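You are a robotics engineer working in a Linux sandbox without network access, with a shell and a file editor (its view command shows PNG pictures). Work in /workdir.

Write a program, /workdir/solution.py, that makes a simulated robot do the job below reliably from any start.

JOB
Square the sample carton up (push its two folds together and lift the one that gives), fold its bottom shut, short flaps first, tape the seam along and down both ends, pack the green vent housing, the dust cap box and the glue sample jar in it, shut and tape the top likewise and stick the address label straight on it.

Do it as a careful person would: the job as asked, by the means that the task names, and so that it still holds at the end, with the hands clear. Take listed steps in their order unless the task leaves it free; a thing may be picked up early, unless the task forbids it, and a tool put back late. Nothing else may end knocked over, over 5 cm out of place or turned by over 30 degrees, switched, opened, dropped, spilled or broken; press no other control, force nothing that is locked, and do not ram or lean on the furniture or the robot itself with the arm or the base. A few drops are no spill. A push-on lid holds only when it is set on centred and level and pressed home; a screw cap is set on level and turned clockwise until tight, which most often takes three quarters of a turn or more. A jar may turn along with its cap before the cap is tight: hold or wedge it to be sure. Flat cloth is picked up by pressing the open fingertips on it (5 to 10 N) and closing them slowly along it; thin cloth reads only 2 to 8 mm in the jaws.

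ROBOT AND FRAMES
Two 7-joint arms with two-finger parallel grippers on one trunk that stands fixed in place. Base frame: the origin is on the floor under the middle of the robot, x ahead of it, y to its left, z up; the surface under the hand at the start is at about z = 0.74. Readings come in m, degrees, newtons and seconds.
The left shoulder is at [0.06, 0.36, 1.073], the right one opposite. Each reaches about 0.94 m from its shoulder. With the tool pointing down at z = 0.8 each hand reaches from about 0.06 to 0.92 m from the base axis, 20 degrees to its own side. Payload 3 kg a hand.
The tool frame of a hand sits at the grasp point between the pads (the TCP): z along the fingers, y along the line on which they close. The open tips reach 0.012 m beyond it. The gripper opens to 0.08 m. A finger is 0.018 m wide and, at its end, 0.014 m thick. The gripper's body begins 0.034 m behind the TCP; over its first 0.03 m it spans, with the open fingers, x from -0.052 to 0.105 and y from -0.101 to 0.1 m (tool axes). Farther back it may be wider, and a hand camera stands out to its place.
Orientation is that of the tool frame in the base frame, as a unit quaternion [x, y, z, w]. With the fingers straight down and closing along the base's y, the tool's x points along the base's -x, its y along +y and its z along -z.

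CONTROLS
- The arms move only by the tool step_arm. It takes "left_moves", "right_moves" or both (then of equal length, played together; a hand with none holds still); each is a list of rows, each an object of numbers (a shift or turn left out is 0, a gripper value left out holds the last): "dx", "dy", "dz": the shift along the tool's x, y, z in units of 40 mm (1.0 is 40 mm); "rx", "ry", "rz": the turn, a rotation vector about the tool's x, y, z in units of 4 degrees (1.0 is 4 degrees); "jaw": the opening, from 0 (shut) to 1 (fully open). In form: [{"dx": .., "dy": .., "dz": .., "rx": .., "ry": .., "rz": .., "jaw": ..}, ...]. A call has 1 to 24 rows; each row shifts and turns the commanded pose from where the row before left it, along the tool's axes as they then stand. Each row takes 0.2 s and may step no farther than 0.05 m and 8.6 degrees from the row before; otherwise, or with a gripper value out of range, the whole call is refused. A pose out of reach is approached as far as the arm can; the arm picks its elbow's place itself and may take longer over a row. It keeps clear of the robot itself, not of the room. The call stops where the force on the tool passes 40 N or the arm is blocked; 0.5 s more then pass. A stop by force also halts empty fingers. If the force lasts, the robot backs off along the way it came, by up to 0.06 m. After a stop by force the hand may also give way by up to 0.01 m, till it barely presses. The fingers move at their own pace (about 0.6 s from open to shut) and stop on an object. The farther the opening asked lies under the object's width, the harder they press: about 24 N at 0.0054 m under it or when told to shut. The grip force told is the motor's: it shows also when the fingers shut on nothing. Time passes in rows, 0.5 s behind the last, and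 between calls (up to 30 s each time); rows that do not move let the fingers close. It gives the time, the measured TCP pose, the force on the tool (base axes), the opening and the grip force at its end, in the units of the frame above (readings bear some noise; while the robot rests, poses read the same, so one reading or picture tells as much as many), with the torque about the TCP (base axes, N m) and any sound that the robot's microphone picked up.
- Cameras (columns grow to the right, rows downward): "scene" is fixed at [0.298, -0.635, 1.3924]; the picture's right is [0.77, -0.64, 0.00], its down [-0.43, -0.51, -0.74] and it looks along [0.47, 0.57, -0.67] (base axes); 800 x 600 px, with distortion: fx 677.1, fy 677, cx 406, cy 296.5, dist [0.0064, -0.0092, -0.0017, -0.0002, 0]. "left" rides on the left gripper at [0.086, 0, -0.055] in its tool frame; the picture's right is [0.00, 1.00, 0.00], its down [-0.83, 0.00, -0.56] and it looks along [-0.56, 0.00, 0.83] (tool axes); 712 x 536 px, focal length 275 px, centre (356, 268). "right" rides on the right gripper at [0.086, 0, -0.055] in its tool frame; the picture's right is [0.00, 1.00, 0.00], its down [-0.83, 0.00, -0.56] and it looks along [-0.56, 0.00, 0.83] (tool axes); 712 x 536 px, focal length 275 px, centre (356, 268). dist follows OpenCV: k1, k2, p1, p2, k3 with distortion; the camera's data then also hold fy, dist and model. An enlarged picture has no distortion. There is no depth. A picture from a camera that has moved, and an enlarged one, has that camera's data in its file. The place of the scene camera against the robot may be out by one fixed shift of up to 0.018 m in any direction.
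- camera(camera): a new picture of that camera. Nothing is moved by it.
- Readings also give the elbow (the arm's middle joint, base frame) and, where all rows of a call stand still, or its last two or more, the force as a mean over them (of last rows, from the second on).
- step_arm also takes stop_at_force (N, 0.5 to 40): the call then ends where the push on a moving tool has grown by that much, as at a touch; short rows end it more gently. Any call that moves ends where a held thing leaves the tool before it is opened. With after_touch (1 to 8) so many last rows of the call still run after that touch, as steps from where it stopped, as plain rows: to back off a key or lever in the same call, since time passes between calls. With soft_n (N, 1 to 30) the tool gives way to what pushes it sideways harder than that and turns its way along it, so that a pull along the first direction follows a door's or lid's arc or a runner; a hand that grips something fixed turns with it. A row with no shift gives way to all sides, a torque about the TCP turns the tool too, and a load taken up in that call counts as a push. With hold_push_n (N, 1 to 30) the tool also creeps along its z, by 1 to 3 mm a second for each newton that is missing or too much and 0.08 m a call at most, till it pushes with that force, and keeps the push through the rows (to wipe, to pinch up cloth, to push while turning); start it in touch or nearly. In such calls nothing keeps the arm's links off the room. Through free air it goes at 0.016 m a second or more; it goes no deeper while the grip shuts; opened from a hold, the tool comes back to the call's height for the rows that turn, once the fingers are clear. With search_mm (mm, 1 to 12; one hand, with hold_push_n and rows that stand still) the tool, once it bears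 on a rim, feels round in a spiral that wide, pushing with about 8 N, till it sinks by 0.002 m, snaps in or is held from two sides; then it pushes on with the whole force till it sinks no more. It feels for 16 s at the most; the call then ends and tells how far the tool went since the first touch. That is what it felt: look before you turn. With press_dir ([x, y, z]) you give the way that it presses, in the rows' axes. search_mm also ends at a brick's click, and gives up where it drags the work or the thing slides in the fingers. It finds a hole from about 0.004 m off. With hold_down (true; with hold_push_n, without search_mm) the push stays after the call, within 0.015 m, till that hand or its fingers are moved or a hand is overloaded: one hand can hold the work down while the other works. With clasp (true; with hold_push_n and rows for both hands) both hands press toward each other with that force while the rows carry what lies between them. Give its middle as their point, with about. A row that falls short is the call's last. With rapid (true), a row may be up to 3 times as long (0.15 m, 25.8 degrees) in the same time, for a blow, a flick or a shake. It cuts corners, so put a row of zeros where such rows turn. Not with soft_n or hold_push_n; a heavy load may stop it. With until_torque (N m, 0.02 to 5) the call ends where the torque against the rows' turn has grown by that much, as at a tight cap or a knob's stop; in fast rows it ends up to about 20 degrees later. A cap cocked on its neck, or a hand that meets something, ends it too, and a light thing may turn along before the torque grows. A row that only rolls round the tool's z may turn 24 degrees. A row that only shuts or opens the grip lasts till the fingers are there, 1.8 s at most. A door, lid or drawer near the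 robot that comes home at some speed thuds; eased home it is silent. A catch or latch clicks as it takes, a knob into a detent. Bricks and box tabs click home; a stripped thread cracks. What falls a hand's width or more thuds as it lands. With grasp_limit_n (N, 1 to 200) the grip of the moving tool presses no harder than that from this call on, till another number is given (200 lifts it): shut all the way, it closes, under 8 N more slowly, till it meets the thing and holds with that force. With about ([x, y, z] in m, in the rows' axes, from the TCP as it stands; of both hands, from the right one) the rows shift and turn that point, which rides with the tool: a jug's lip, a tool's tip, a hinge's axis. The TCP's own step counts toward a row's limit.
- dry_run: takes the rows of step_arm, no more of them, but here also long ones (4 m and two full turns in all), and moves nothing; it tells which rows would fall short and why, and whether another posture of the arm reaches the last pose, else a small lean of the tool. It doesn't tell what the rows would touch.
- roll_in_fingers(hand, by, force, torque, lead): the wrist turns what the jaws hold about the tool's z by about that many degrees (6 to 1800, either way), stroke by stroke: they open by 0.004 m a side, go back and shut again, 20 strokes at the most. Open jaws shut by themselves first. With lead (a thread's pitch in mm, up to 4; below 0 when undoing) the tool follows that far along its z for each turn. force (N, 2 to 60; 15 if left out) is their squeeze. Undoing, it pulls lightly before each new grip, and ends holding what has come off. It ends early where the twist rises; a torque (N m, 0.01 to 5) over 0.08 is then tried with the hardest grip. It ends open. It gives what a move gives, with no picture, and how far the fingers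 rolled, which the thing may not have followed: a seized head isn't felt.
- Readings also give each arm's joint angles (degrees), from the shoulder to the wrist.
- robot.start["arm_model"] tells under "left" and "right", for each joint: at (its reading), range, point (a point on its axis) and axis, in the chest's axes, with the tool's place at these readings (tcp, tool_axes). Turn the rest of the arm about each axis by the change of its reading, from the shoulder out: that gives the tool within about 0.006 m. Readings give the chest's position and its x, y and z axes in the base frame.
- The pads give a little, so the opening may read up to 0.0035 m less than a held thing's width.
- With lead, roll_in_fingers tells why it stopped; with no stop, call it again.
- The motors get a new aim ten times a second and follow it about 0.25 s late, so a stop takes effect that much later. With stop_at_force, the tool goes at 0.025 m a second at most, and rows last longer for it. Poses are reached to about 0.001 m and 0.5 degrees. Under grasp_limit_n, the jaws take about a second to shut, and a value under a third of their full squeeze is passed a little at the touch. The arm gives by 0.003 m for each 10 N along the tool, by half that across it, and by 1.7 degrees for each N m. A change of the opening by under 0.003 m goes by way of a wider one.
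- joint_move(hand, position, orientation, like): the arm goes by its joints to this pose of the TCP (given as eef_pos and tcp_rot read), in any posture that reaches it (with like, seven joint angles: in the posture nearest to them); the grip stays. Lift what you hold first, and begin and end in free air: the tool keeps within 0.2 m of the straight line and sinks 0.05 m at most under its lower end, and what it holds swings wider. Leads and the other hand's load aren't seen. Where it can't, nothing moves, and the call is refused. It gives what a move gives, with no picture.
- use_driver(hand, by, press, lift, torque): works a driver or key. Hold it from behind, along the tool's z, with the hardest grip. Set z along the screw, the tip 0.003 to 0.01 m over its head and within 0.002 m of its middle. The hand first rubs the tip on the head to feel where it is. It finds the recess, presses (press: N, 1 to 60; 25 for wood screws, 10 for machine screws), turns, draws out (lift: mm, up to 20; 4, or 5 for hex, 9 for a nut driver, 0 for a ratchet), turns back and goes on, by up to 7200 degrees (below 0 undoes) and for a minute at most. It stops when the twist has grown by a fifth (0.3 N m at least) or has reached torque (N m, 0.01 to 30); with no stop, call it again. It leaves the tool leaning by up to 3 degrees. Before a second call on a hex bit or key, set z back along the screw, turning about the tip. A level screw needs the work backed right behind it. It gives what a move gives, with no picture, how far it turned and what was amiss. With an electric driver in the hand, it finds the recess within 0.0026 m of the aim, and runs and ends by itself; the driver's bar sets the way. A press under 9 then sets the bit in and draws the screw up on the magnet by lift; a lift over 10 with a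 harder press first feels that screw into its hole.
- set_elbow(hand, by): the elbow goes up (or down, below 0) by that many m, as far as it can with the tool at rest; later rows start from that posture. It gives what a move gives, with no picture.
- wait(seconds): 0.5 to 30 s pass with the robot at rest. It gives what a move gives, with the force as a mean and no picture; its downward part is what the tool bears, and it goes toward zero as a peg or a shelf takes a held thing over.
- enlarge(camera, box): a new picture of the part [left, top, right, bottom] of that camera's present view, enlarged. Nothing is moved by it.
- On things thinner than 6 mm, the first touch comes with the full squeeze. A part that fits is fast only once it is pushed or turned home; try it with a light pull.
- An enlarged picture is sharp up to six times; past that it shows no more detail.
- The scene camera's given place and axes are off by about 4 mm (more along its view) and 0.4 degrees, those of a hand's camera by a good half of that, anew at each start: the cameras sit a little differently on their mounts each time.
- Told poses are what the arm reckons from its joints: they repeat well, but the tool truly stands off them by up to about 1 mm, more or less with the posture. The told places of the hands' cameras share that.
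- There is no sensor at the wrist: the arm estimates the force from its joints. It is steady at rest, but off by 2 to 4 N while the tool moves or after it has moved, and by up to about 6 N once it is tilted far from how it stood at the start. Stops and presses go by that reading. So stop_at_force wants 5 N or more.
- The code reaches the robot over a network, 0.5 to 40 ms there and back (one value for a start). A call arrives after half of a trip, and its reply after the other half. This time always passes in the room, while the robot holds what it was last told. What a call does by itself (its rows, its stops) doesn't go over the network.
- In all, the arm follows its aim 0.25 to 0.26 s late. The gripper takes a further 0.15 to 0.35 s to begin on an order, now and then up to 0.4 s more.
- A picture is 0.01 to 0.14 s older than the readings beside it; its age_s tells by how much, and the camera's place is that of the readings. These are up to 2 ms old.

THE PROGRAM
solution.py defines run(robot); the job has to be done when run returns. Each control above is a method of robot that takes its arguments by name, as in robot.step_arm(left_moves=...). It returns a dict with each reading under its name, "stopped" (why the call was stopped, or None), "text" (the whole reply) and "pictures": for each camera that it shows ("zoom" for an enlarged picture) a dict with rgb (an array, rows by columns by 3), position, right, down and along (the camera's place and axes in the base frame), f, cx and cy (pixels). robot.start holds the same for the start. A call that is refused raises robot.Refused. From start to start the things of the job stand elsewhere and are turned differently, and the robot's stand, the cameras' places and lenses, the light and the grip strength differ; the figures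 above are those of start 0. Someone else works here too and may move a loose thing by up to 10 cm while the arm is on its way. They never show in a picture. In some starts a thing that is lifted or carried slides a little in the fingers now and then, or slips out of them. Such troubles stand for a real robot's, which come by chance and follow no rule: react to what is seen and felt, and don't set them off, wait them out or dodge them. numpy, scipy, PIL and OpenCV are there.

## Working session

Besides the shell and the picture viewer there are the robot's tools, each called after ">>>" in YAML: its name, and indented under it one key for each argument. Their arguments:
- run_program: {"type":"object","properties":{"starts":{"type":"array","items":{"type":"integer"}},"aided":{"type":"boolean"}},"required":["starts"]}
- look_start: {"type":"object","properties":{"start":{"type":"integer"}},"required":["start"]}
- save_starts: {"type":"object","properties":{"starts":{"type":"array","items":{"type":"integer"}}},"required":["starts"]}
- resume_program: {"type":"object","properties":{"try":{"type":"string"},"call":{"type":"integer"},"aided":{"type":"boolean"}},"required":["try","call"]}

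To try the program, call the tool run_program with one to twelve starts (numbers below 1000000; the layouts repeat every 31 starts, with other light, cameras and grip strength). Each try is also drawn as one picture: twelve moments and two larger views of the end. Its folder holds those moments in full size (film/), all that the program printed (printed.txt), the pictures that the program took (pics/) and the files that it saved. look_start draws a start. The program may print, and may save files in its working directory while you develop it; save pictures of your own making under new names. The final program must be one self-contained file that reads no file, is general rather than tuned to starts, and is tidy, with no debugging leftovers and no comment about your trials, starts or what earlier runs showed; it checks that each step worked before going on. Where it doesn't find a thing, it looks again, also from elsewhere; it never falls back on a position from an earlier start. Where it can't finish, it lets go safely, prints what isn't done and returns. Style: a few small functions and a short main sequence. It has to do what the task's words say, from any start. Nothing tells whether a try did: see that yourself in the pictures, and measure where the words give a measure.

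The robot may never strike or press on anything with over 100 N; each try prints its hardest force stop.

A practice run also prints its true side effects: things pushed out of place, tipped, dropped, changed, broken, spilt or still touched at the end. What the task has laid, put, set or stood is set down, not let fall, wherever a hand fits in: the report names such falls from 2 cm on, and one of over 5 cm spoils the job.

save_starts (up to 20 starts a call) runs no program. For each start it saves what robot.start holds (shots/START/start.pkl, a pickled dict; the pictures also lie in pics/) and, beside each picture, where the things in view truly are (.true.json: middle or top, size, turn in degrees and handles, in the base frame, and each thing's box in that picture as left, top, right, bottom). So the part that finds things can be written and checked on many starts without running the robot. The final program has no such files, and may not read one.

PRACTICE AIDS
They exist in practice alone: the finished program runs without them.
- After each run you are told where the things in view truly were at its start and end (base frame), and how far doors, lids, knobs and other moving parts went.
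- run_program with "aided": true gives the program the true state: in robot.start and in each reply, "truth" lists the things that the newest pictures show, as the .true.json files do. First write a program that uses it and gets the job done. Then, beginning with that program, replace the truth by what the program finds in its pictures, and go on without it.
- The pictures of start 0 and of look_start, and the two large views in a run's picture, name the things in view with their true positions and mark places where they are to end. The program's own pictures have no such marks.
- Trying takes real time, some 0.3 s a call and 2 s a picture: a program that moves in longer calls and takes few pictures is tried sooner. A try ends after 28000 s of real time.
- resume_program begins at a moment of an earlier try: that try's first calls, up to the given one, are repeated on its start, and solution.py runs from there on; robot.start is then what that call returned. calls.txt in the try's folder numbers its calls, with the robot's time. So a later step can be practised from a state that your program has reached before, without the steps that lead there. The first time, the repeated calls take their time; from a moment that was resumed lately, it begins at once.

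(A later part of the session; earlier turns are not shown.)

>>> run_program:
  starts: [124,125,126,129,131,132,137,143,148,150]
  aided: true

```text
start 124: the program ran to its end; ended at 288 s after 147 calls; force stops 0; side effects: none; picture: runs/076_start124/film.png
truly, at the start (base frame, m): sample carton middle [0.687, -0.116, 0.742], turned -81.0 degrees; green vent housing middle [0.735, 0.186, 0.755], turned 8.0 degrees; sample carton inside top [0.643, -0.123, 0.823], turned -81.0 degrees; dust cap box middle [0.666, 0.298, 0.758], turned 162.0 degrees; glue sample jar middle [0.674, 0.067, 0.762], turned 147.0 degrees; address label middle [0.888, 0.16, 0.815], turned -78.0 degrees; sample carton back bottom flap middle [0.621, -0.288, 0.751], turned to 0.0 degrees (shut 90.0, open 0.0); sample carton right bottom flap middle [0.631, -0.328, 0.745], turned to -0.0 degrees (shut 90.0, open 0.0); sample carton back wall middle [0.711, -0.274, 0.751], turned to 178.0 degrees (shut 90.0, open 0.0); sample carton front bottom flap middle [0.596, -0.131, 0.742], turned to 0.0 degrees (shut 90.0, open 0.0); sample carton right wall middle [0.718, -0.314, 0.745], turned to 2.0 degrees (shut 90.0, open 0.0); sample carton left bottom flap middle [0.594, -0.09, 0.748], turned to 0.0 degrees (shut 90.0, open 0.0); sample carton left wall middle [0.68, -0.077, 0.748], turned to 2.0 degrees (shut 90.0, open 0.0); sample carton back top flap middle [0.802, -0.26, 0.751], turned to 0.0 degrees (shut 90.0, open 0.0); sample carton right top flap middle [0.804, -0.3, 0.745], turned to -0.0 degrees (shut 90.0, open 0.0); sample carton front top flap middle [0.777, -0.102, 0.742], turned to 0.0 degrees (shut 90.0, open 0.0)
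truly, at the end (base frame, m): sample carton middle [0.614, -0.235, 0.871], turned -19.0 degrees; sample carton inside top [0.641, -0.157, 0.916], turned -19.0 degrees; sample carton front bottom flap middle [0.625, -0.204, 0.946], turned to 53.3 degrees (shut 90.0, open 0.0); sample carton left bottom flap middle [0.567, -0.132, 0.919], turned to 88.7 degrees (shut 90.0, open 0.0); sample carton back bottom flap middle [0.663, -0.113, 0.946], turned to 53.3 degrees (shut 90.0, open 0.0); sample carton left wall middle [0.529, -0.118, 0.871], turned to 88.0 degrees (shut 90.0, open 0.0); sample carton right bottom flap middle [0.721, -0.184, 0.918], turned to 89.9 degrees (shut 90.0, open 0.0); sample carton back wall middle [0.673, -0.082, 0.871], turned to 92.0 degrees (shut 90.0, open 0.0); sample carton right wall middle [0.759, -0.199, 0.871], turned to 88.0 degrees (shut 90.0, open 0.0); sample carton left top flap middle [0.529, -0.118, 0.784], turned to 0.0 degrees (shut 90.0, open 0.0); sample carton front top flap middle [0.614, -0.234, 0.78], turned to 0.9 degrees (shut 90.0, open 0.0); sample carton back top flap middle [0.673, -0.083, 0.78], turned to 1.2 degrees (shut 90.0, open 0.0); sample carton right top flap middle [0.759, -0.199, 0.784], turned to -0.0 degrees (shut 90.0, open 0.0); red tape gun middle [0.902, -0.443, 0.767], turned -130.0 degrees
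truly, parts that move: sample carton back bottom flap turns from 90 (shut) to 0 (open) degrees: 0 at the start, 0 to 90.3 on the way, 53.3 at the end; sample carton right bottom flap turns from 90 (shut) to 0 (open) degrees: -0 at the start, -7.7 to 148.9 on the way, 89.9 at the end; sample carton back wall turns from 90 (shut) to 0 (open) degrees: 178 at the start, 48.3 to 178 on the way, 92 at the end; sample carton front bottom flap turns from 90 (shut) to 0 (open) degrees: 0 at the start, 0 to 90.3 on the way, 53.3 at the end; sample carton right wall turns from 90 (shut) to 0 (open) degrees: 2 at the start, 2 to 131.7 on the way, 88 at the end; sample carton left bottom flap turns from 90 (shut) to 0 (open) degrees: 0 at the start, -7.3 to 143.3 on the way, 88.7 at the end; sample carton left wall turns from 90 (shut) to 0 (open) degrees: 2 at the start, 2 to 131.7 on the way, 88 at the end; sample carton back top flap turns from 90 (shut) to 0 (open) degrees: 0 at the start, 0 to 1.4 on the way, 1.2 at the end
Trouble: stopped in row 8 (left hand): the held thing left the tool; the commanded pose is now the measured one.
Trouble: the tape gun has slipped out of the fingers.
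Trouble: the tape gun is not to be seen.
Trouble: the tape gun is not to be seen.
Stopped: tape seam does not work. Not done: tape the bottom, turn the carton over, pack the goods, fold the top, tape the top, stick the label on.

start 125: the program ran to its end; ended at 720 s after 325 calls; force stops 1, the hardest at 40 N; side effects: none; picture: runs/076_start125/film.png
truly, at the start (base frame, m): sample carton middle [0.685, -0.22, 0.742], turned -98.0 degrees; green vent housing middle [0.614, -0.007, 0.755], turned 123.0 degrees; sample carton inside top [0.641, -0.214, 0.823], turned -98.0 degrees; dust cap box middle [0.693, 0.136, 0.758], turned -78.0 degrees; glue sample jar middle [0.745, -0.043, 0.762], turned 81.0 degrees; address label middle [0.889, 0.071, 0.815], turned -102.0 degrees; sample carton front bottom flap middle [0.595, -0.208, 0.742], turned to 0.0 degrees (shut 90.0, open 0.0); sample carton back bottom flap middle [0.573, -0.366, 0.751], turned to 0.0 degrees (shut 90.0, open 0.0); sample carton left bottom flap middle [0.604, -0.169, 0.748], turned to 0.0 degrees (shut 90.0, open 0.0); sample carton right bottom flap middle [0.571, -0.406, 0.745], turned to -0.0 degrees (shut 90.0, open 0.0); sample carton back wall middle [0.663, -0.379, 0.751], turned to 178.0 degrees (shut 90.0, open 0.0); sample carton left wall middle [0.691, -0.181, 0.748], turned to 2.0 degrees (shut 90.0, open 0.0); sample carton right wall middle [0.658, -0.419, 0.745], turned to 2.0 degrees (shut 90.0, open 0.0); sample carton left top flap middle [0.778, -0.193, 0.748], turned to 0.0 degrees (shut 90.0, open 0.0); sample carton front top flap middle [0.776, -0.233, 0.742], turned to 0.0 degrees (shut 90.0, open 0.0); sample carton back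 top flap middle [0.754, -0.391, 0.751], turned to 0.0 degrees (shut 90.0, open 0.0)
truly, at the end (base frame, m): sample carton middle [0.617, -0.238, 0.792], turned 160.0 degrees; address label middle [0.889, 0.071, 0.815], turned -102.0 degrees; label feeder middle [0.915, 0.066, 0.777], turned -102.0 degrees; sample carton back top flap middle [0.658, -0.122, 0.843], turned to 90.3 degrees (shut 90.0, open 0.0); sample carton back wall middle [0.672, -0.084, 0.792], turned to 90.4 degrees (shut 90.0, open 0.0); sample carton left top flap middle [0.721, -0.189, 0.839], turned to 90.2 degrees (shut 90.0, open 0.0); sample carton left wall middle [0.759, -0.203, 0.792], turned to 89.6 degrees (shut 90.0, open 0.0); red tape gun middle [0.749, -0.642, 0.769], turned 16.0 degrees; sample carton right top flap middle [0.568, -0.133, 0.839], turned to 90.0 degrees (shut 90.0, open 0.0); sample carton back bottom flap middle [0.658, -0.122, 0.742], turned to 90.1 degrees (shut 90.0, open 0.0); sample carton front top flap middle [0.631, -0.2, 0.843], turned to 90.2 degrees (shut 90.0, open 0.0); sample carton right wall middle [0.53, -0.119, 0.792], turned to 89.6 degrees (shut 90.0, open 0.0)
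truly, parts that move: sample carton front bottom flap turns from 90 (shut) to 0 (open) degrees: 0 at the start, 0 to 90.3 on the way, 90 at the end; sample carton back bottom flap turns from 90 (shut) to 0 (open) degrees: 0 at the start, 0 to 90.3 on the way, 90.1 at the end; sample carton left bottom flap turns from 90 (shut) to 0 (open) degrees: 0 at the start, -7.4 to 143.3 on the way, 89.8 at the end; sample carton right bottom flap turns from 90 (shut) to 0 (open) degrees: -0 at the start, -7.8 to 148.4 on the way, 89.8 at the end; sample carton back wall turns from 90 (shut) to 0 (open) degrees: 178 at the start, 48.8 to 178 on the way, 90.4 at the end; sample carton left wall turns from 90 (shut) to 0 (open) degrees: 2 at the start, 2 to 131.2 on the way, 89.6 at the end; sample carton right wall turns from 90 (shut) to 0 (open) degrees: 2 at the start, 2 to 131.2 on the way, 89.6 at the end; sample carton left top flap turns from 90 (shut) to 0 (open) degrees: 0 at the start, -7.6 to 149.5 on the way, 90.2 at the end
Trouble: stopped in row 18 (left hand): the held thing left the tool; the commanded pose is now the measured one.
Stopped: stopped in row 3 (left hand): the force on the tool passed its limit at 40 N (the readings are from after the stop); the commanded pose is now the measured one. Not done: stick the label on.

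start 126: the program ran to its end; ended at 300 s after 150 calls; force stops 0; side effects: none; picture: runs/076_start126/film.png
truly, at the start (base frame, m): sample carton middle [0.677, -0.231, 0.742], turned -64.0 degrees; green vent housing middle [0.605, 0.016, 0.755], turned 62.0 degrees; sample carton inside top [0.637, -0.251, 0.823], turned -64.0 degrees; dust cap box middle [0.684, 0.141, 0.758], turned 8.0 degrees; glue sample jar middle [0.706, -0.003, 0.762], turned 80.0 degrees; address label middle [0.891, -0.01, 0.815], turned -57.0 degrees; sample carton left bottom flap middle [0.581, -0.234, 0.748], turned to 0.0 degrees (shut 90.0, open 0.0); sample carton front bottom flap middle [0.595, -0.272, 0.742], turned to 0.0 degrees (shut 90.0, open 0.0); sample carton left wall middle [0.659, -0.195, 0.748], turned to 2.0 degrees (shut 90.0, open 0.0); sample carton back bottom flap middle [0.666, -0.415, 0.751], turned to 0.0 degrees (shut 90.0, open 0.0); sample carton right bottom flap middle [0.687, -0.449, 0.745], turned to -0.0 degrees (shut 90.0, open 0.0); sample carton left top flap middle [0.737, -0.156, 0.748], turned to 0.0 degrees (shut 90.0, open 0.0); sample carton back wall middle [0.748, -0.374, 0.751], turned to 178.0 degrees (shut 90.0, open 0.0); sample carton front top flap middle [0.759, -0.191, 0.742], turned to 0.0 degrees (shut 90.0, open 0.0); sample carton right wall middle [0.766, -0.411, 0.745], turned to 2.0 degrees (shut 90.0, open 0.0)
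truly, at the end (base frame, m): sample carton middle [0.616, -0.236, 0.871], turned -19.0 degrees; green vent housing middle [0.603, 0.305, 0.755], turned 120.0 degrees; sample carton inside top [0.643, -0.158, 0.916], turned -19.0 degrees; sample carton left bottom flap middle [0.569, -0.134, 0.919], turned to 88.8 degrees (shut 90.0, open 0.0); sample carton front bottom flap middle [0.627, -0.205, 0.946], turned to 53.3 degrees (shut 90.0, open 0.0); sample carton back bottom flap middle [0.665, -0.114, 0.946], turned to 53.3 degrees (shut 90.0, open 0.0); sample carton left wall middle [0.531, -0.119, 0.871], turned to 87.8 degrees (shut 90.0, open 0.0); sample carton right bottom flap middle [0.723, -0.185, 0.918], turned to 90.0 degrees (shut 90.0, open 0.0); sample carton back wall middle [0.676, -0.083, 0.871], turned to 92.2 degrees (shut 90.0, open 0.0); sample carton right wall middle [0.761, -0.2, 0.871], turned to 87.8 degrees (shut 90.0, open 0.0); sample carton left top flap middle [0.531, -0.119, 0.784], turned to 0.0 degrees (shut 90.0, open 0.0); sample carton front top flap middle [0.616, -0.235, 0.78], turned to 1.0 degrees (shut 90.0, open 0.0); sample carton back top flap middle [0.675, -0.084, 0.78], turned to 0.8 degrees (shut 90.0, open 0.0); sample carton right top flap middle [0.761, -0.2, 0.784], turned to -0.0 degrees (shut 90.0, open 0.0); red tape gun middle [0.881, -0.434, 0.789], turned 154.0 degrees; label feeder middle [0.913, 0.004, 0.777], turned -57.0 degrees
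truly, parts that move: sample carton left bottom flap turns from 90 (shut) to 0 (open) degrees: 0 at the start, -7.7 to 144.2 on the way, 88.8 at the end; sample carton front bottom flap turns from 90 (shut) to 0 (open) degrees: 0 at the start, 0 to 90.3 on the way, 53.3 at the end; sample carton left wall turns from 90 (shut) to 0 (open) degrees: 2 at the start, 2 to 131.3 on the way, 87.8 at the end; sample carton back bottom flap turns from 90 (shut) to 0 (open) degrees: 0 at the start, 0 to 90.3 on the way, 53.3 at the end; sample carton right bottom flap turns from 90 (shut) to 0 (open) degrees: -0 at the start, -8 to 149.2 on the way, 90 at the end; sample carton left top flap turns from 90 (shut) to 0 (open) degrees: 0 at the start, 0 to 0 on the way, 0 at the end; sample carton back wall turns from 90 (shut) to 0 (open) degrees: 178 at the start, 48.7 to 178 on the way, 92.2 at the end; sample carton front top flap turns from 90 (shut) to 0 (open) degrees: 0 at the start, -0.4 to 1.8 on the way, 1 at the end
Trouble: stopped in row 1 (right hand): the held thing left the tool; the commanded pose is now the measured one.
Trouble: the tape gun is not to be seen.
Trouble: the tape gun is not to be seen.
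Stopped: tape seam does not work. Not done: tape the bottom, turn the carton over, pack the goods, fold the top, tape the top, stick the label on.

start 129: the program ran to its end; ended at 670 s after 296 calls; force stops 1, the hardest at 40 N; side effects: none; picture: runs/076_start129/film.png
truly, at the start (base frame, m): sample carton middle [0.682, -0.163, 0.742], turned -91.0 degrees; green vent housing middle [0.62, 0.231, 0.755], turned -77.0 degrees; sample carton inside top [0.637, -0.162, 0.823], turned -91.0 degrees; dust cap box middle [0.634, 0.074, 0.758], turned -125.0 degrees; glue sample jar middle [0.737, 0.013, 0.762], turned 121.0 degrees; address label middle [0.867, 0.177, 0.815], turned -101.0 degrees; sample carton back bottom flap middle [0.587, -0.321, 0.751], turned to 0.0 degrees (shut 90.0, open 0.0); sample carton right bottom flap middle [0.59, -0.362, 0.745], turned to -0.0 degrees (shut 90.0, open 0.0); sample carton front bottom flap middle [0.591, -0.161, 0.742], turned to 0.0 degrees (shut 90.0, open 0.0); sample carton left bottom flap middle [0.595, -0.121, 0.748], turned to 0.0 degrees (shut 90.0, open 0.0); sample carton back wall middle [0.678, -0.323, 0.751], turned to 178.0 degrees (shut 90.0, open 0.0); sample carton right wall middle [0.678, -0.364, 0.745], turned to 2.0 degrees (shut 90.0, open 0.0); sample carton left wall middle [0.683, -0.123, 0.748], turned to 2.0 degrees (shut 90.0, open 0.0); label feeder middle [0.892, 0.172, 0.777], turned -101.0 degrees; sample carton back top flap middle [0.77, -0.325, 0.751], turned to 0.0 degrees (shut 90.0, open 0.0); sample carton left top flap middle [0.77, -0.125, 0.748], turned to 0.0 degrees (shut 90.0, open 0.0)
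truly, at the end (base frame, m): sample carton middle [0.617, -0.237, 0.792], turned 160.0 degrees; address label middle [0.866, 0.177, 0.815], turned -101.0 degrees; label feeder middle [0.892, 0.172, 0.777], turned -101.0 degrees; sample carton back wall middle [0.672, -0.082, 0.792], turned to 90.3 degrees (shut 90.0, open 0.0); sample carton back top flap middle [0.659, -0.121, 0.843], turned to 90.3 degrees (shut 90.0, open 0.0); red tape gun middle [0.776, -0.533, 0.769], turned 30.0 degrees; sample carton left top flap middle [0.721, -0.187, 0.839], turned to 90.5 degrees (shut 90.0, open 0.0); sample carton front top flap middle [0.631, -0.198, 0.843], turned to 90.2 degrees (shut 90.0, open 0.0)
truly, parts that move: sample carton back bottom flap turns from 90 (shut) to 0 (open) degrees: 0 at the start, 0 to 90.3 on the way, 90 at the end; sample carton right bottom flap turns from 90 (shut) to 0 (open) degrees: -0 at the start, -8.1 to 147.2 on the way, 89.8 at the end; sample carton front bottom flap turns from 90 (shut) to 0 (open) degrees: 0 at the start, 0 to 90.3 on the way, 90 at the end; sample carton left bottom flap turns from 90 (shut) to 0 (open) degrees: 0 at the start, -7.6 to 145.4 on the way, 89.8 at the end; sample carton back wall turns from 90 (shut) to 0 (open) degrees: 178 at the start, 48.6 to 178 on the way, 90.3 at the end; sample carton right wall turns from 90 (shut) to 0 (open) degrees: 2 at the start, 2 to 131.4 on the way, 89.7 at the end; sample carton left wall turns from 90 (shut) to 0 (open) degrees: 2 at the start, 2 to 131.4 on the way, 89.7 at the end; sample carton back top flap turns from 90 (shut) to 0 (open) degrees: 0 at the start, -86.7 to 90.3 on the way, 90.3 at the end
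Stopped: stopped in row 4 (left hand): the force on the tool passed its limit at 40 N (the readings are from after the stop); the commanded pose is now the measured one. Not done: stick the label on.

start 131: the program ran to its end; ended at 745 s after 325 calls; force stops 0; side effects: none; picture: runs/076_start131/film.png
truly, at the start (base frame, m): sample carton middle [0.657, -0.166, 0.742], turned -80.0 degrees; green vent housing middle [0.616, 0.042, 0.755], turned -82.0 degrees; sample carton inside top [0.613, -0.174, 0.823], turned -80.0 degrees; dust cap box middle [0.704, 0.152, 0.758], turned 12.0 degrees; glue sample jar middle [0.753, 0.03, 0.762], turned 27.0 degrees; address label middle [0.907, 0.106, 0.815], turned -121.0 degrees; sample carton back bottom flap middle [0.595, -0.339, 0.751], turned to 0.0 degrees (shut 90.0, open 0.0); sample carton front bottom flap middle [0.567, -0.182, 0.742], turned to 0.0 degrees (shut 90.0, open 0.0); sample carton left bottom flap middle [0.564, -0.142, 0.748], turned to 0.0 degrees (shut 90.0, open 0.0); sample carton right bottom flap middle [0.606, -0.378, 0.745], turned to -0.0 degrees (shut 90.0, open 0.0); sample carton back wall middle [0.685, -0.323, 0.751], turned to 178.0 degrees (shut 90.0, open 0.0); sample carton left wall middle [0.65, -0.126, 0.748], turned to 2.0 degrees (shut 90.0, open 0.0); sample carton right wall middle [0.692, -0.363, 0.745], turned to 2.0 degrees (shut 90.0, open 0.0); label feeder middle [0.929, 0.092, 0.777], turned -121.0 degrees; sample carton back top flap middle [0.775, -0.308, 0.751], turned to 0.0 degrees (shut 90.0, open 0.0); sample carton left top flap middle [0.737, -0.111, 0.748], turned to 0.0 degrees (shut 90.0, open 0.0)
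truly, at the end (base frame, m): sample carton middle [0.615, -0.237, 0.792], turned 159.0 degrees; address label middle [0.635, -0.12, 0.845], turned -111.0 degrees; red tape gun middle [0.758, -0.523, 0.769], turned 25.0 degrees; sample carton front top flap middle [0.63, -0.199, 0.843], turned to 90.2 degrees (shut 90.0, open 0.0)
truly, parts that move: sample carton back bottom flap turns from 90 (shut) to 0 (open) degrees: 0 at the start, -1.5 to 90.3 on the way, 90 at the end; sample carton front bottom flap turns from 90 (shut) to 0 (open) degrees: 0 at the start, -1.5 to 90.3 on the way, 90 at the end; sample carton left bottom flap turns from 90 (shut) to 0 (open) degrees: 0 at the start, -7.4 to 148.5 on the way, 89.7 at the end; sample carton right bottom flap turns from 90 (shut) to 0 (open) degrees: -0 at the start, -7.5 to 147.6 on the way, 89.7 at the end; sample carton back wall turns from 90 (shut) to 0 (open) degrees: 178 at the start, 49.2 to 178 on the way, 90.5 at the end; sample carton left wall turns from 90 (shut) to 0 (open) degrees: 2 at the start, 2 to 130.8 on the way, 89.5 at the end; sample carton right wall turns from 90 (shut) to 0 (open) degrees: 2 at the start, 2 to 130.8 on the way, 89.5 at the end; sample carton back top flap turns from 90 (shut) to 0 (open) degrees: 0 at the start, -86.9 to 90.3 on the way, 90.3 at the end

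start 132: the program ran to its end; ended at 729 s after 312 calls; force stops 0; side effects: none; picture: runs/076_start132/film.png
truly, at the start (base frame, m): sample carton middle [0.709, -0.164, 0.742], turned -74.0 degrees; green vent housing middle [0.631, 0.029, 0.755], turned -174.0 degrees; sample carton inside top [0.666, -0.176, 0.823], turned -74.0 degrees; dust cap box middle [0.643, 0.221, 0.758], turned 141.0 degrees; glue sample jar middle [0.779, 0.025, 0.762], turned 28.0 degrees; address label middle [0.766, 0.185, 0.815], turned -101.0 degrees; sample carton front bottom flap middle [0.621, -0.188, 0.742], turned to 0.0 degrees (shut 90.0, open 0.0); sample carton left bottom flap middle [0.614, -0.149, 0.748], turned to 0.0 degrees (shut 90.0, open 0.0); sample carton back bottom flap middle [0.664, -0.342, 0.751], turned to 0.0 degrees (shut 90.0, open 0.0); sample carton left wall middle [0.698, -0.125, 0.748], turned to 2.0 degrees (shut 90.0, open 0.0); sample carton right bottom flap middle [0.679, -0.38, 0.745], turned to -0.0 degrees (shut 90.0, open 0.0); sample carton back wall middle [0.752, -0.318, 0.751], turned to 178.0 degrees (shut 90.0, open 0.0); sample carton right wall middle [0.763, -0.357, 0.745], turned to 2.0 degrees (shut 90.0, open 0.0); sample carton left top flap middle [0.782, -0.102, 0.748], turned to 0.0 degrees (shut 90.0, open 0.0); sample carton front top flap middle [0.797, -0.139, 0.742], turned to 0.0 degrees (shut 90.0, open 0.0); sample carton back top flap middle [0.84, -0.293, 0.751], turned to 0.0 degrees (shut 90.0, open 0.0)
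truly, at the end (base frame, m): sample carton middle [0.611, -0.241, 0.792], turned 159.0 degrees; address label middle [0.638, -0.123, 0.845], turned -112.0 degrees; sample carton front top flap middle [0.626, -0.204, 0.843], turned to 90.0 degrees (shut 90.0, open 0.0)
truly, parts that move: sample carton front bottom flap turns from 90 (shut) to 0 (open) degrees: 0 at the start, 0 to 90.3 on the way, 90 at the end; sample carton left bottom flap turns from 90 (shut) to 0 (open) degrees: 0 at the start, -7.8 to 147.3 on the way, 89.7 at the end; sample carton back bottom flap turns from 90 (shut) to 0 (open) degrees: 0 at the start, 0 to 90.3 on the way, 90 at the end; sample carton left wall turns from 90 (shut) to 0 (open) degrees: 2 at the start, 2 to 130.8 on the way, 89.1 at the end; sample carton right bottom flap turns from 90 (shut) to 0 (open) degrees: -0 at the start, -7.9 to 149.5 on the way, 89.7 at the end; sample carton back wall turns from 90 (shut) to 0 (open) degrees: 178 at the start, 49.2 to 178 on the way, 90.9 at the end; sample carton right wall turns from 90 (shut) to 0 (open) degrees: 2 at the start, 2 to 130.8 on the way, 89.1 at the end; sample carton left top flap turns from 90 (shut) to 0 (open) degrees: 0 at the start, -8.1 to 149.6 on the way, 90.1 at the end

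start 137: the program ran to its end; ended at 103 s after 78 calls; force stops 0; side effects: dust cap box was let fall 2 cm into its place; picture: runs/076_start137/film.png
truly, at the start (base frame, m): green vent housing middle [0.6, -0.129, 0.755], turned 168.0 degrees; sample carton inside top [0.685, -0.29, 0.823], turned -90.0 degrees; dust cap box middle [0.758, 0.014, 0.758], turned -143.0 degrees; glue sample jar middle [0.713, -0.133, 0.762], turned 180.0 degrees; address label middle [0.86, -0.04, 0.815], turned -90.0 degrees; sample carton front bottom flap middle [0.639, -0.29, 0.742], turned to 0.0 degrees (shut 90.0, open 0.0); sample carton left bottom flap middle [0.642, -0.25, 0.748], turned to 0.0 degrees (shut 90.0, open 0.0); sample carton back bottom flap middle [0.638, -0.45, 0.751], turned to 0.0 degrees (shut 90.0, open 0.0); sample carton right bottom flap middle [0.642, -0.49, 0.745], turned to -0.0 degrees (shut 90.0, open 0.0); sample carton left wall middle [0.73, -0.25, 0.748], turned to 2.0 degrees (shut 90.0, open 0.0); sample carton back wall middle [0.73, -0.45, 0.751], turned to 178.0 degrees (shut 90.0, open 0.0); sample carton right wall middle [0.73, -0.491, 0.745], turned to 2.0 degrees (shut 90.0, open 0.0)
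truly, at the end (base frame, m): sample carton middle [0.73, -0.29, 0.742], turned -90.0 degrees; green vent housing middle [0.604, 0.202, 0.755], turned 120.0 degrees; sample carton inside top [0.685, -0.29, 0.823], turned -90.0 degrees; dust cap box middle [0.713, -0.012, 0.785], turned -121.0 degrees; glue sample jar middle [0.724, 0.179, 0.762], turned -47.0 degrees; address label middle [0.86, -0.04, 0.815], turned -90.0 degrees; label feeder middle [0.886, -0.04, 0.777], turned -90.0 degrees; sample carton right bottom flap middle [0.642, -0.49, 0.745], turned to -0.0 degrees (shut 90.0, open 0.0); sample carton back bottom flap middle [0.638, -0.45, 0.751], turned to 0.0 degrees (shut 90.0, open 0.0); sample carton right wall middle [0.73, -0.491, 0.745], turned to 2.0 degrees (shut 90.0, open 0.0); sample carton back wall middle [0.73, -0.45, 0.751], turned to 178.0 degrees (shut 90.0, open 0.0); red tape gun middle [0.754, -0.716, 0.769], turned 10.0 degrees; sample carton front bottom flap middle [0.639, -0.29, 0.742], turned to 0.0 degrees (shut 90.0, open 0.0); sample carton right top flap middle [0.817, -0.49, 0.745], turned to -0.0 degrees (shut 90.0, open 0.0); sample carton back top flap middle [0.821, -0.45, 0.751], turned to 0.0 degrees (shut 90.0, open 0.0)
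truly, parts that move: sample carton front bottom flap turns from 90 (shut) to 0 (open) degrees: 0 at the start, 0 to 0 on the way, 0 at the end; sample carton left bottom flap turns from 90 (shut) to 0 (open) degrees: 0 at the start, 0 to 0 on the way, 0 at the end; sample carton back bottom flap turns from 90 (shut) to 0 (open) degrees: 0 at the start, 0 to 0 on the way, 0 at the end; sample carton right bottom flap turns from 90 (shut) to 0 (open) degrees: -0 at the start, -0 to -0 on the way, -0 at the end; sample carton left wall turns from 90 (shut) to 0 (open) degrees: 2 at the start, 2 to 2 on the way, 2 at the end; sample carton back wall turns from 90 (shut) to 0 (open) degrees: 178 at the start, 178 to 178 on the way, 178 at the end; sample carton right wall turns from 90 (shut) to 0 (open) degrees: 2 at the start, 2 to 2 on the way, 2 at the end; sample carton back top flap turns from 90 (shut) to 0 (open) degrees: 0 at the start, 0 to 0 on the way, 0 at the end
Trouble: stopped in row 9 (left hand): the held thing left the tool; the commanded pose is now the measured one.
Trouble: the dust cap box is not to be seen.
Trouble: the dust cap box is not to be seen.
Stopped: set aside does not work. Not done: clear the work area, square the carton up, fold the bottom, tape the bottom, turn the carton over, pack the goods, fold the top, tape the top, stick the label on.

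start 143: the program ran to its end; ended at 833 s after 379 calls; force stops 0; side effects: none; picture: runs/076_start143/film.png
truly, at the start (base frame, m): green vent housing middle [0.609, -0.048, 0.755], turned 126.0 degrees; sample carton inside top [0.685, -0.24, 0.823], turned -90.0 degrees; dust cap box middle [0.743, 0.07, 0.758], turned -106.0 degrees; glue sample jar middle [0.731, -0.074, 0.762], turned 154.0 degrees; address label middle [0.86, 0.01, 0.815], turned -90.0 degrees; sample carton back bottom flap middle [0.639, -0.4, 0.751], turned to 0.0 degrees (shut 90.0, open 0.0); sample carton right bottom flap middle [0.643, -0.44, 0.745], turned to -0.0 degrees (shut 90.0, open 0.0); sample carton front bottom flap middle [0.639, -0.24, 0.742], turned to 0.0 degrees (shut 90.0, open 0.0); sample carton back wall middle [0.73, -0.4, 0.751], turned to 178.0 degrees (shut 90.0, open 0.0); sample carton left bottom flap middle [0.643, -0.2, 0.748], turned to 0.0 degrees (shut 90.0, open 0.0); sample carton right wall middle [0.73, -0.44, 0.745], turned to 2.0 degrees (shut 90.0, open 0.0); sample carton left wall middle [0.73, -0.2, 0.748], turned to 2.0 degrees (shut 90.0, open 0.0)
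truly, at the end (base frame, m): sample carton middle [0.613, -0.238, 0.792], turned 159.0 degrees; address label middle [0.638, -0.12, 0.845], turned -110.0 degrees; red tape gun middle [0.761, -0.661, 0.769], turned 8.0 degrees; sample carton front top flap middle [0.628, -0.2, 0.843], turned to 90.1 degrees (shut 90.0, open 0.0)
truly, parts that move: sample carton back bottom flap turns from 90 (shut) to 0 (open) degrees: 0 at the start, 0 to 90.3 on the way, 90 at the end; sample carton right bottom flap turns from 90 (shut) to 0 (open) degrees: -0 at the start, -7.8 to 147.6 on the way, 89.7 at the end; sample carton front bottom flap turns from 90 (shut) to 0 (open) degrees: 0 at the start, 0 to 90.3 on the way, 90 at the end; sample carton back wall turns from 90 (shut) to 0 (open) degrees: 178 at the start, 48.8 to 178 on the way, 90.6 at the end; sample carton left bottom flap turns from 90 (shut) to 0 (open) degrees: 0 at the start, -7.5 to 145.9 on the way, 89.7 at the end; sample carton right wall turns from 90 (shut) to 0 (open) degrees: 2 at the start, 2 to 131.2 on the way, 89.4 at the end; sample carton left wall turns from 90 (shut) to 0 (open) degrees: 2 at the start, 2 to 131.2 on the way, 89.4 at the end; sample carton back top flap turns from 90 (shut) to 0 (open) degrees: 0 at the start, -86.5 to 90.3 on the way, 90.3 at the end
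Trouble: stopped in row 7 (left hand): the held thing left the tool; the commanded pose is now the measured one.
Trouble: stopped in row 17 (left hand): the held thing left the tool; the commanded pose is now the measured one.

start 148: the program ran to its end; ended at 746 s after 323 calls; force stops 1, the hardest at 40 N; side effects: none; picture: runs/076_start148/film.png
truly, at the start (base frame, m): sample carton middle [0.73, -0.19, 0.742], turned -90.0 degrees; green vent housing middle [0.592, 0.094, 0.755], turned -78.0 degrees; sample carton inside top [0.685, -0.19, 0.823], turned -90.0 degrees; dust cap box middle [0.675, 0.155, 0.758], turned 88.0 degrees; glue sample jar middle [0.715, -0.04, 0.762], turned 175.0 degrees; address label middle [0.86, 0.06, 0.815], turned -90.0 degrees; sample carton front bottom flap middle [0.639, -0.19, 0.742], turned to 0.0 degrees (shut 90.0, open 0.0); sample carton left bottom flap middle [0.643, -0.15, 0.748], turned to 0.0 degrees (shut 90.0, open 0.0); sample carton back bottom flap middle [0.639, -0.35, 0.751], turned to 0.0 degrees (shut 90.0, open 0.0); sample carton right bottom flap middle [0.643, -0.39, 0.745], turned to -0.0 degrees (shut 90.0, open 0.0); sample carton left wall middle [0.73, -0.15, 0.748], turned to 2.0 degrees (shut 90.0, open 0.0); sample carton back wall middle [0.73, -0.35, 0.751], turned to 178.0 degrees (shut 90.0, open 0.0); label feeder middle [0.886, 0.06, 0.777], turned -90.0 degrees; sample carton right wall middle [0.73, -0.39, 0.745], turned to 2.0 degrees (shut 90.0, open 0.0); sample carton left top flap middle [0.817, -0.15, 0.748], turned to 0.0 degrees (shut 90.0, open 0.0); sample carton front top flap middle [0.821, -0.19, 0.742], turned to 0.0 degrees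 (shut 90.0, open 0.0)
truly, at the end (base frame, m): sample carton middle [0.618, -0.237, 0.792], turned 159.0 degrees; address label middle [0.637, -0.116, 0.845], turned -111.0 degrees; red tape gun middle [0.76, -0.61, 0.769], turned 9.0 degrees; sample carton front top flap middle [0.632, -0.199, 0.843], turned to 90.1 degrees (shut 90.0, open 0.0)
truly, parts that move: sample carton front bottom flap turns from 90 (shut) to 0 (open) degrees: 0 at the start, 0 to 90.3 on the way, 90 at the end; sample carton left bottom flap turns from 90 (shut) to 0 (open) degrees: 0 at the start, -7.6 to 146.6 on the way, 89.7 at the end; sample carton back bottom flap turns from 90 (shut) to 0 (open) degrees: 0 at the start, 0 to 90.3 on the way, 90 at the end; sample carton right bottom flap turns from 90 (shut) to 0 (open) degrees: -0 at the start, -7.7 to 147.6 on the way, 89.7 at the end; sample carton left wall turns from 90 (shut) to 0 (open) degrees: 2 at the start, 2 to 130.8 on the way, 89.7 at the end; sample carton back wall turns from 90 (shut) to 0 (open) degrees: 178 at the start, 49.2 to 178 on the way, 90.3 at the end; sample carton right wall turns from 90 (shut) to 0 (open) degrees: 2 at the start, 2 to 130.8 on the way, 89.7 at the end; sample carton left top flap turns from 90 (shut) to 0 (open) degrees: 0 at the start, -7.7 to 148.7 on the way, 90 at the end
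Trouble: stopped in row 8 (left hand): the force on the tool passed its limit at 40 N (the readings are from after the stop); the commanded pose is now the measured one.

start 150: the program ran to its end; ended at 743 s after 322 calls; force stops 0; side effects: none; picture: runs/076_start150/film.png
truly, at the start (base frame, m): sample carton middle [0.668, -0.241, 0.742], turned -80.0 degrees; green vent housing middle [0.616, 0.032, 0.755], turned 141.0 degrees; sample carton inside top [0.624, -0.249, 0.823], turned -80.0 degrees; dust cap box middle [0.746, -0.035, 0.758], turned -104.0 degrees; glue sample jar middle [0.799, 0.193, 0.762], turned 162.0 degrees; address label middle [0.855, 0.072, 0.815], turned -115.0 degrees; label feeder middle [0.878, 0.061, 0.777], turned -115.0 degrees; sample carton left bottom flap middle [0.575, -0.217, 0.748], turned to 0.0 degrees (shut 90.0, open 0.0); sample carton front bottom flap middle [0.578, -0.257, 0.742], turned to 0.0 degrees (shut 90.0, open 0.0); sample carton left wall middle [0.661, -0.201, 0.748], turned to 2.0 degrees (shut 90.0, open 0.0); sample carton back bottom flap middle [0.606, -0.414, 0.751], turned to 0.0 degrees (shut 90.0, open 0.0); sample carton right bottom flap middle [0.617, -0.453, 0.745], turned to -0.0 degrees (shut 90.0, open 0.0); sample carton back wall middle [0.696, -0.398, 0.751], turned to 178.0 degrees (shut 90.0, open 0.0); sample carton left top flap middle [0.747, -0.186, 0.748], turned to 0.0 degrees (shut 90.0, open 0.0); sample carton right wall middle [0.703, -0.438, 0.745], turned to 2.0 degrees (shut 90.0, open 0.0); sample carton front top flap middle [0.758, -0.225, 0.742], turned to 0.0 degrees (shut 90.0, open 0.0)
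truly, at the end (base frame, m): sample carton middle [0.615, -0.235, 0.792], turned 160.0 degrees; address label middle [0.64, -0.118, 0.845], turned -110.0 degrees; red tape gun middle [0.783, -0.623, 0.769], turned 31.0 degrees; sample carton front top flap middle [0.629, -0.196, 0.843], turned to 90.2 degrees (shut 90.0, open 0.0)
truly, parts that move: sample carton left bottom flap turns from 90 (shut) to 0 (open) degrees: 0 at the start, -7.9 to 144 on the way, 89.7 at the end; sample carton front bottom flap turns from 90 (shut) to 0 (open) degrees: 0 at the start, 0 to 90.3 on the way, 90 at the end; sample carton left wall turns from 90 (shut) to 0 (open) degrees: 2 at the start, 2 to 131.7 on the way, 89.7 at the end; sample carton back bottom flap turns from 90 (shut) to 0 (open) degrees: 0 at the start, 0 to 90.3 on the way, 90 at the end; sample carton right bottom flap turns from 90 (shut) to 0 (open) degrees: -0 at the start, -7.9 to 149.7 on the way, 89.7 at the end; sample carton back wall turns from 90 (shut) to 0 (open) degrees: 178 at the start, 48.3 to 178 on the way, 90.3 at the end; sample carton left top flap turns from 90 (shut) to 0 (open) degrees: 0 at the start, -7.9 to 149.3 on the way, 90 at the end; sample carton right wall turns from 90 (shut) to 0 (open) degrees: 2 at the start, 2 to 131.7 on the way, 89.7 at the end
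```

```bash
cd /workdir; ./sm 076
```

```text
076_start124 calls #147 grip [] maxF (22, '#95hold_down') snaps [] Trouble: stopped in row 8 (left hand): the held thing left the tool; the commanded pose is now the measured one.
Trouble: the tape gun has slipped out of the fingers.
Trouble: the tape gun is not to be seen.
Trouble: the tape gun is not to be seen.
Stopped: tape seam does not work. Not done: tape th
    #12 ! 13 travel<set_aside stopped in row 8 (left hand): the held thing left the tool; the commanded pose is now the measured one
    #13 TROUBLE stopped in row 8 (left hand): the held thing left the tool; the commanded pose is now the measured one
    #37 ! 38 set_aside<clear_work_area stopped in row 4 (left hand): the force on the tool changed by as much as was asked; the commanded pose now lies on the row's line, as far 
    #103 ! 104 straighten_gun<tape_seam heard: thud stopped in row 20 (right hand): the held thing left the tool; the commanded pose is now the measured one
    #107 TROUBLE the tape gun has slipped out of the fingers
    #116 see tape gun 0.21 at 939,-376,26 
    #118 see tape gun 0.26 at 971,-398,-1 
    #120 see tape gun 0.30 at 946,-365,32 
    #122 see tape gun 0.24 at 975,-396,-4 
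    #122 TROUBLE the tape gun is not to be seen
    #132 see tape gun 0.21 at 940,-375,26 
    #134 see tape gun 0.24 at 972,-397,-1 
    #136 see tape gun 0.30 at 946,-364,32 
    #138 see tape gun 0.25 at 974,-396,-4 
076_start125 calls #325 grip ['22'] maxF (28, '#290hold_down') snaps ['126 tape_near_end', '301 tape_near_end', '304 withdraw'] Trouble: stopped in row 18 (left hand): the held thing left the tool; the commanded pose is now the measured one.
Stopped: stopped in row 3 (left hand): the force on the tool passed its limit at 40 N (the readings are from after the stop); the commanded pose is now the measured one. Not done: stick 
    #209 ! 210 travel<put_in heard: thud stopped in row 18 (left hand): the held thing left the tool; the commanded pose is now the measured one
    #210 TROUBLE stopped in row 18 (left hand): the held thing left the tool; the commanded pose is now the measured one
    #222 see glue jar 0.61 at 547,246,-8 err 206,59,38
    #235 ! 236 put_in<pack the left wrist leant on something, up to 8 N
    #236 ! 237 grip<put_in the left wrist leant on something, up to 10 N
    #237 ! 238 put_in<pack the left wrist leant on something, up to 8 N
    #300 ! 301 tape_near_end<tape_seam heard: snap, rip, snap, rip
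    #320 ! 321 peel_label<stick_label stopped in row 3 (left hand): the force on the tool passed its limit at 40 N (the readings are from after the stop); the commanded pose is no
    #321 FAILED ['stick_label', 'peel_label', 'move', '_play', 'play', 'require'] stopped in row 3 (left hand): the force on the tool passed its limit at 40 N (the readings are fr
    #321 TROUBLE stopped in row 3 (left hand): the force on the tool passed its limit at 40 N (the readings are from after the stop); the commanded pose is now the measured one
076_start126 calls #150 grip [] maxF (22, '#134hold_down') snaps [] Trouble: stopped in row 1 (right hand): the held thing left the tool; the commanded pose is now the measured one.
Trouble: the tape gun is not to be seen.
Trouble: the tape gun is not to be seen.
Stopped: tape seam does not work. Not done: tape the bottom, turn the carton over, pack the goods, fold 
    #10 see label 0.70 at 938,-211,-27 err -70,-194,-60
    #12 see label 0.53 at 964,-229,-28 err -58,-224,-60
    #108 ! 109 straighten_gun<tape_seam stopped in row 22 (right hand): the held thing left the tool; the commanded pose is now the measured one
    #109 ! 110 tape_seam stopped in row 1 (right hand): the held thing left the tool; the commanded pose is now the measured one
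    #110 TROUBLE stopped in row 1 (right hand): the held thing left the tool; the commanded pose is now the measured one
    #119 see tape gun 0.31 at 931,-497,-78 
    #121 see tape gun 0.29 at 942,-445,-33 
    #123 see tape gun 0.32 at 938,-447,-36 
    #125 see tape gun 0.30 at 943,-447,-22 
    #125 TROUBLE the tape gun is not to be seen
    #135 see tape gun 0.29 at 922,-474,-78 
    #137 see tape gun 0.29 at 940,-446,-41 
    #139 see tape gun 0.34 at 937,-448,-30 
    #141 see tape gun 0.29 at 943,-444,-35 
076_start129 calls #296 grip ['40'] maxF (24, '#258hold_down') snaps ['118 tape_near_end', '272 tape_near_end'] Stopped: stopped in row 4 (left hand): the force on the tool passed its limit at 40 N (the readings are from after the stop); the commanded pose is now the measured one. Not done: stick the label on.

    #13 ! 14 set_aside<clear_work_area stopped in row 4 (left hand): the force on the tool changed by as much as was asked; the commanded pose now lies on the row's line, as far 
    #203 ! 204 put_in<pack the left wrist leant on something, up to 5 N
    #204 ! 205 grip<put_in the left wrist leant on something, up to 4 N
    #281 see tape 99,100,100
    #291 ! 292 peel_label<stick_label stopped in row 4 (left hand): the force on the tool passed its limit at 40 N (the readings are from after the stop); the commanded pose is no
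    #292 FAILED ['stick_label', 'peel_label', 'move', '_play', 'play', 'require'] stopped in row 4 (left hand): the force on the tool passed its limit at 40 N (the readings are fr
    #292 TROUBLE stopped in row 4 (left hand): the force on the tool passed its limit at 40 N (the readings are from after the stop); the commanded pose is now the measured one
076_start131 calls #325 grip ['38'] maxF (29, '#270hold_down') snaps ['130 tape_near_end', '284 tape_near_end'] 
    #1 see glue jar 1.00 at 759,26,-8 err 4,-6,-35
    #13 ! 14 set_aside<clear_work_area stopped in row 5 (left hand): the force on the tool changed by as much as was asked; the commanded pose now lies on the row's line, as far 
    #139 see tape 100,100,98
    #193 see dust cap box 0.63 at 604,300,-61 err -1,0,-1
    #215 ! 216 put_in<pack the left wrist leant on something, up to 5 N
076_start132 calls #312 grip ['26'] maxF (32, '#257hold_down') snaps ['118 tape_near_end', '271 tape_near_end'] 
    #181 see dust cap box 0.64 at 642,222,142 err 1,0,1
    #186 ! 187 put_in<pack stopped in row 4 (left hand): the force on the tool changed by as much as was asked; the commanded pose now lies on the row's line, as far along as the 
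    #202 ! 203 put_in<pack the left wrist leant on something, up to 6 N
    #203 ! 204 grip<put_in the left wrist leant on something, up to 5 N
    #204 ! 205 put_in<pack the left wrist leant on something, up to 5 N
    #280 see tape 96,100,99
    #283 see carton 0.82 off -7,-1,-1.5
076_start137 calls #78 grip [] maxF (5, '#42lower_to') snaps [] Trouble: stopped in row 9 (left hand): the held thing left the tool; the commanded pose is now the measured one.
Trouble: the dust cap box is not to be seen.
Trouble: the dust cap box is not to be seen.
Stopped: set aside does not work. Not done: clear the work area, square the carton up, fold the b
    #43 ! 44 travel<set_aside stopped in row 9 (left hand): the held thing left the tool; the commanded pose is now the measured one
    #44 TROUBLE stopped in row 9 (left hand): the held thing left the tool; the commanded pose is now the measured one
    #50 see dust cap box 0.18 at 683,292,114 err -245,-183,55
    #52 see dust cap box 0.00 at 0,0,0 err 357,-617,-59
    #54 see dust cap box 0.00 at 0,0,0 err 357,-617,-59
    #56 see dust cap box 0.00 at 0,0,0 err 357,-617,-59
    #56 TROUBLE the dust cap box is not to be seen
    #63 see dust cap box 0.23 at 678,302,176 err -251,-192,-62
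    #65 see dust cap box 0.00 at 0,0,0 err 357,-617,-59
    #67 see dust cap box 0.00 at 0,0,0 err 357,-617,-59
    #69 see dust cap box 0.00 at 0,0,0 err 357,-617,-59
    #69 TROUBLE the dust cap box is not to be seen
    #74 FAILED ['clear_work_area', 'attempt'] set aside does not work
    #74 TROUBLE set aside does not work
076_start143 calls #379 grip ['35'] maxF (27, '#324hold_down') snaps ['144 tape_near_end', '338 tape_near_end'] Trouble: stopped in row 7 (left hand): the held thing left the tool; the commanded pose is now the measured one.
Trouble: stopped in row 17 (left hand): the held thing left the tool; the commanded pose is now the measured one.

    #13 ! 14 set_aside<clear_work_area stopped in row 4 (left hand): the force on the tool changed by as much as was asked; the commanded pose now lies on the row's line, as far 
    #187 ! 188 travel<put_in stopped in row 7 (left hand): the held thing left the tool; the commanded pose is now the measured one
    #188 TROUBLE stopped in row 7 (left hand): the held thing left the tool; the commanded pose is now the measured one
    #245 ! 246 travel<put_in heard: thud stopped in row 17 (left hand): the held thing left the tool; the commanded pose is now the measured one
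    #246 TROUBLE stopped in row 17 (left hand): the held thing left the tool; the commanded pose is now the measured one
    #269 ! 270 put_in<pack the left wrist leant on something, up to 10 N
    #270 ! 271 grip<put_in the left wrist leant on something, up to 13 N
    #271 ! 272 put_in<pack the left wrist leant on something, up to 9 N
076_start148 calls #323 grip ['29'] maxF (26, '#268hold_down') snaps ['127 tape_near_end', '282 tape_near_end'] Trouble: stopped in row 8 (left hand): the force on the tool passed its limit at 40 N (the readings are from after the stop); the commanded pose is now the measured one.

    #38 ! 39 break_open<open_up stopped in row 8 (left hand): the force on the tool passed its limit at 40 N (the readings are from after the stop); the commanded pose is now the
    #39 TROUBLE stopped in row 8 (left hand): the force on the tool passed its limit at 40 N (the readings are from after the stop); the commanded pose is now the measured one
    #213 ! 214 put_in<pack the left wrist leant on something, up to 5 N
    #214 ! 215 grip<put_in the left wrist leant on something, up to 5 N
076_start150 calls #322 grip ['42'] maxF (26, '#267hold_down') snaps ['118 tape_near_end', '281 tape_near_end'] 
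    #127 see tape 99,100,100
    #182 see dust cap box 0.18 at 689,146,-122 err -60,-1,-1
    #189 see dust cap box 0.64 at 659,94,-120 err 0,0,1
    #212 ! 213 put_in<pack the left wrist leant on something, up to 4 N
```

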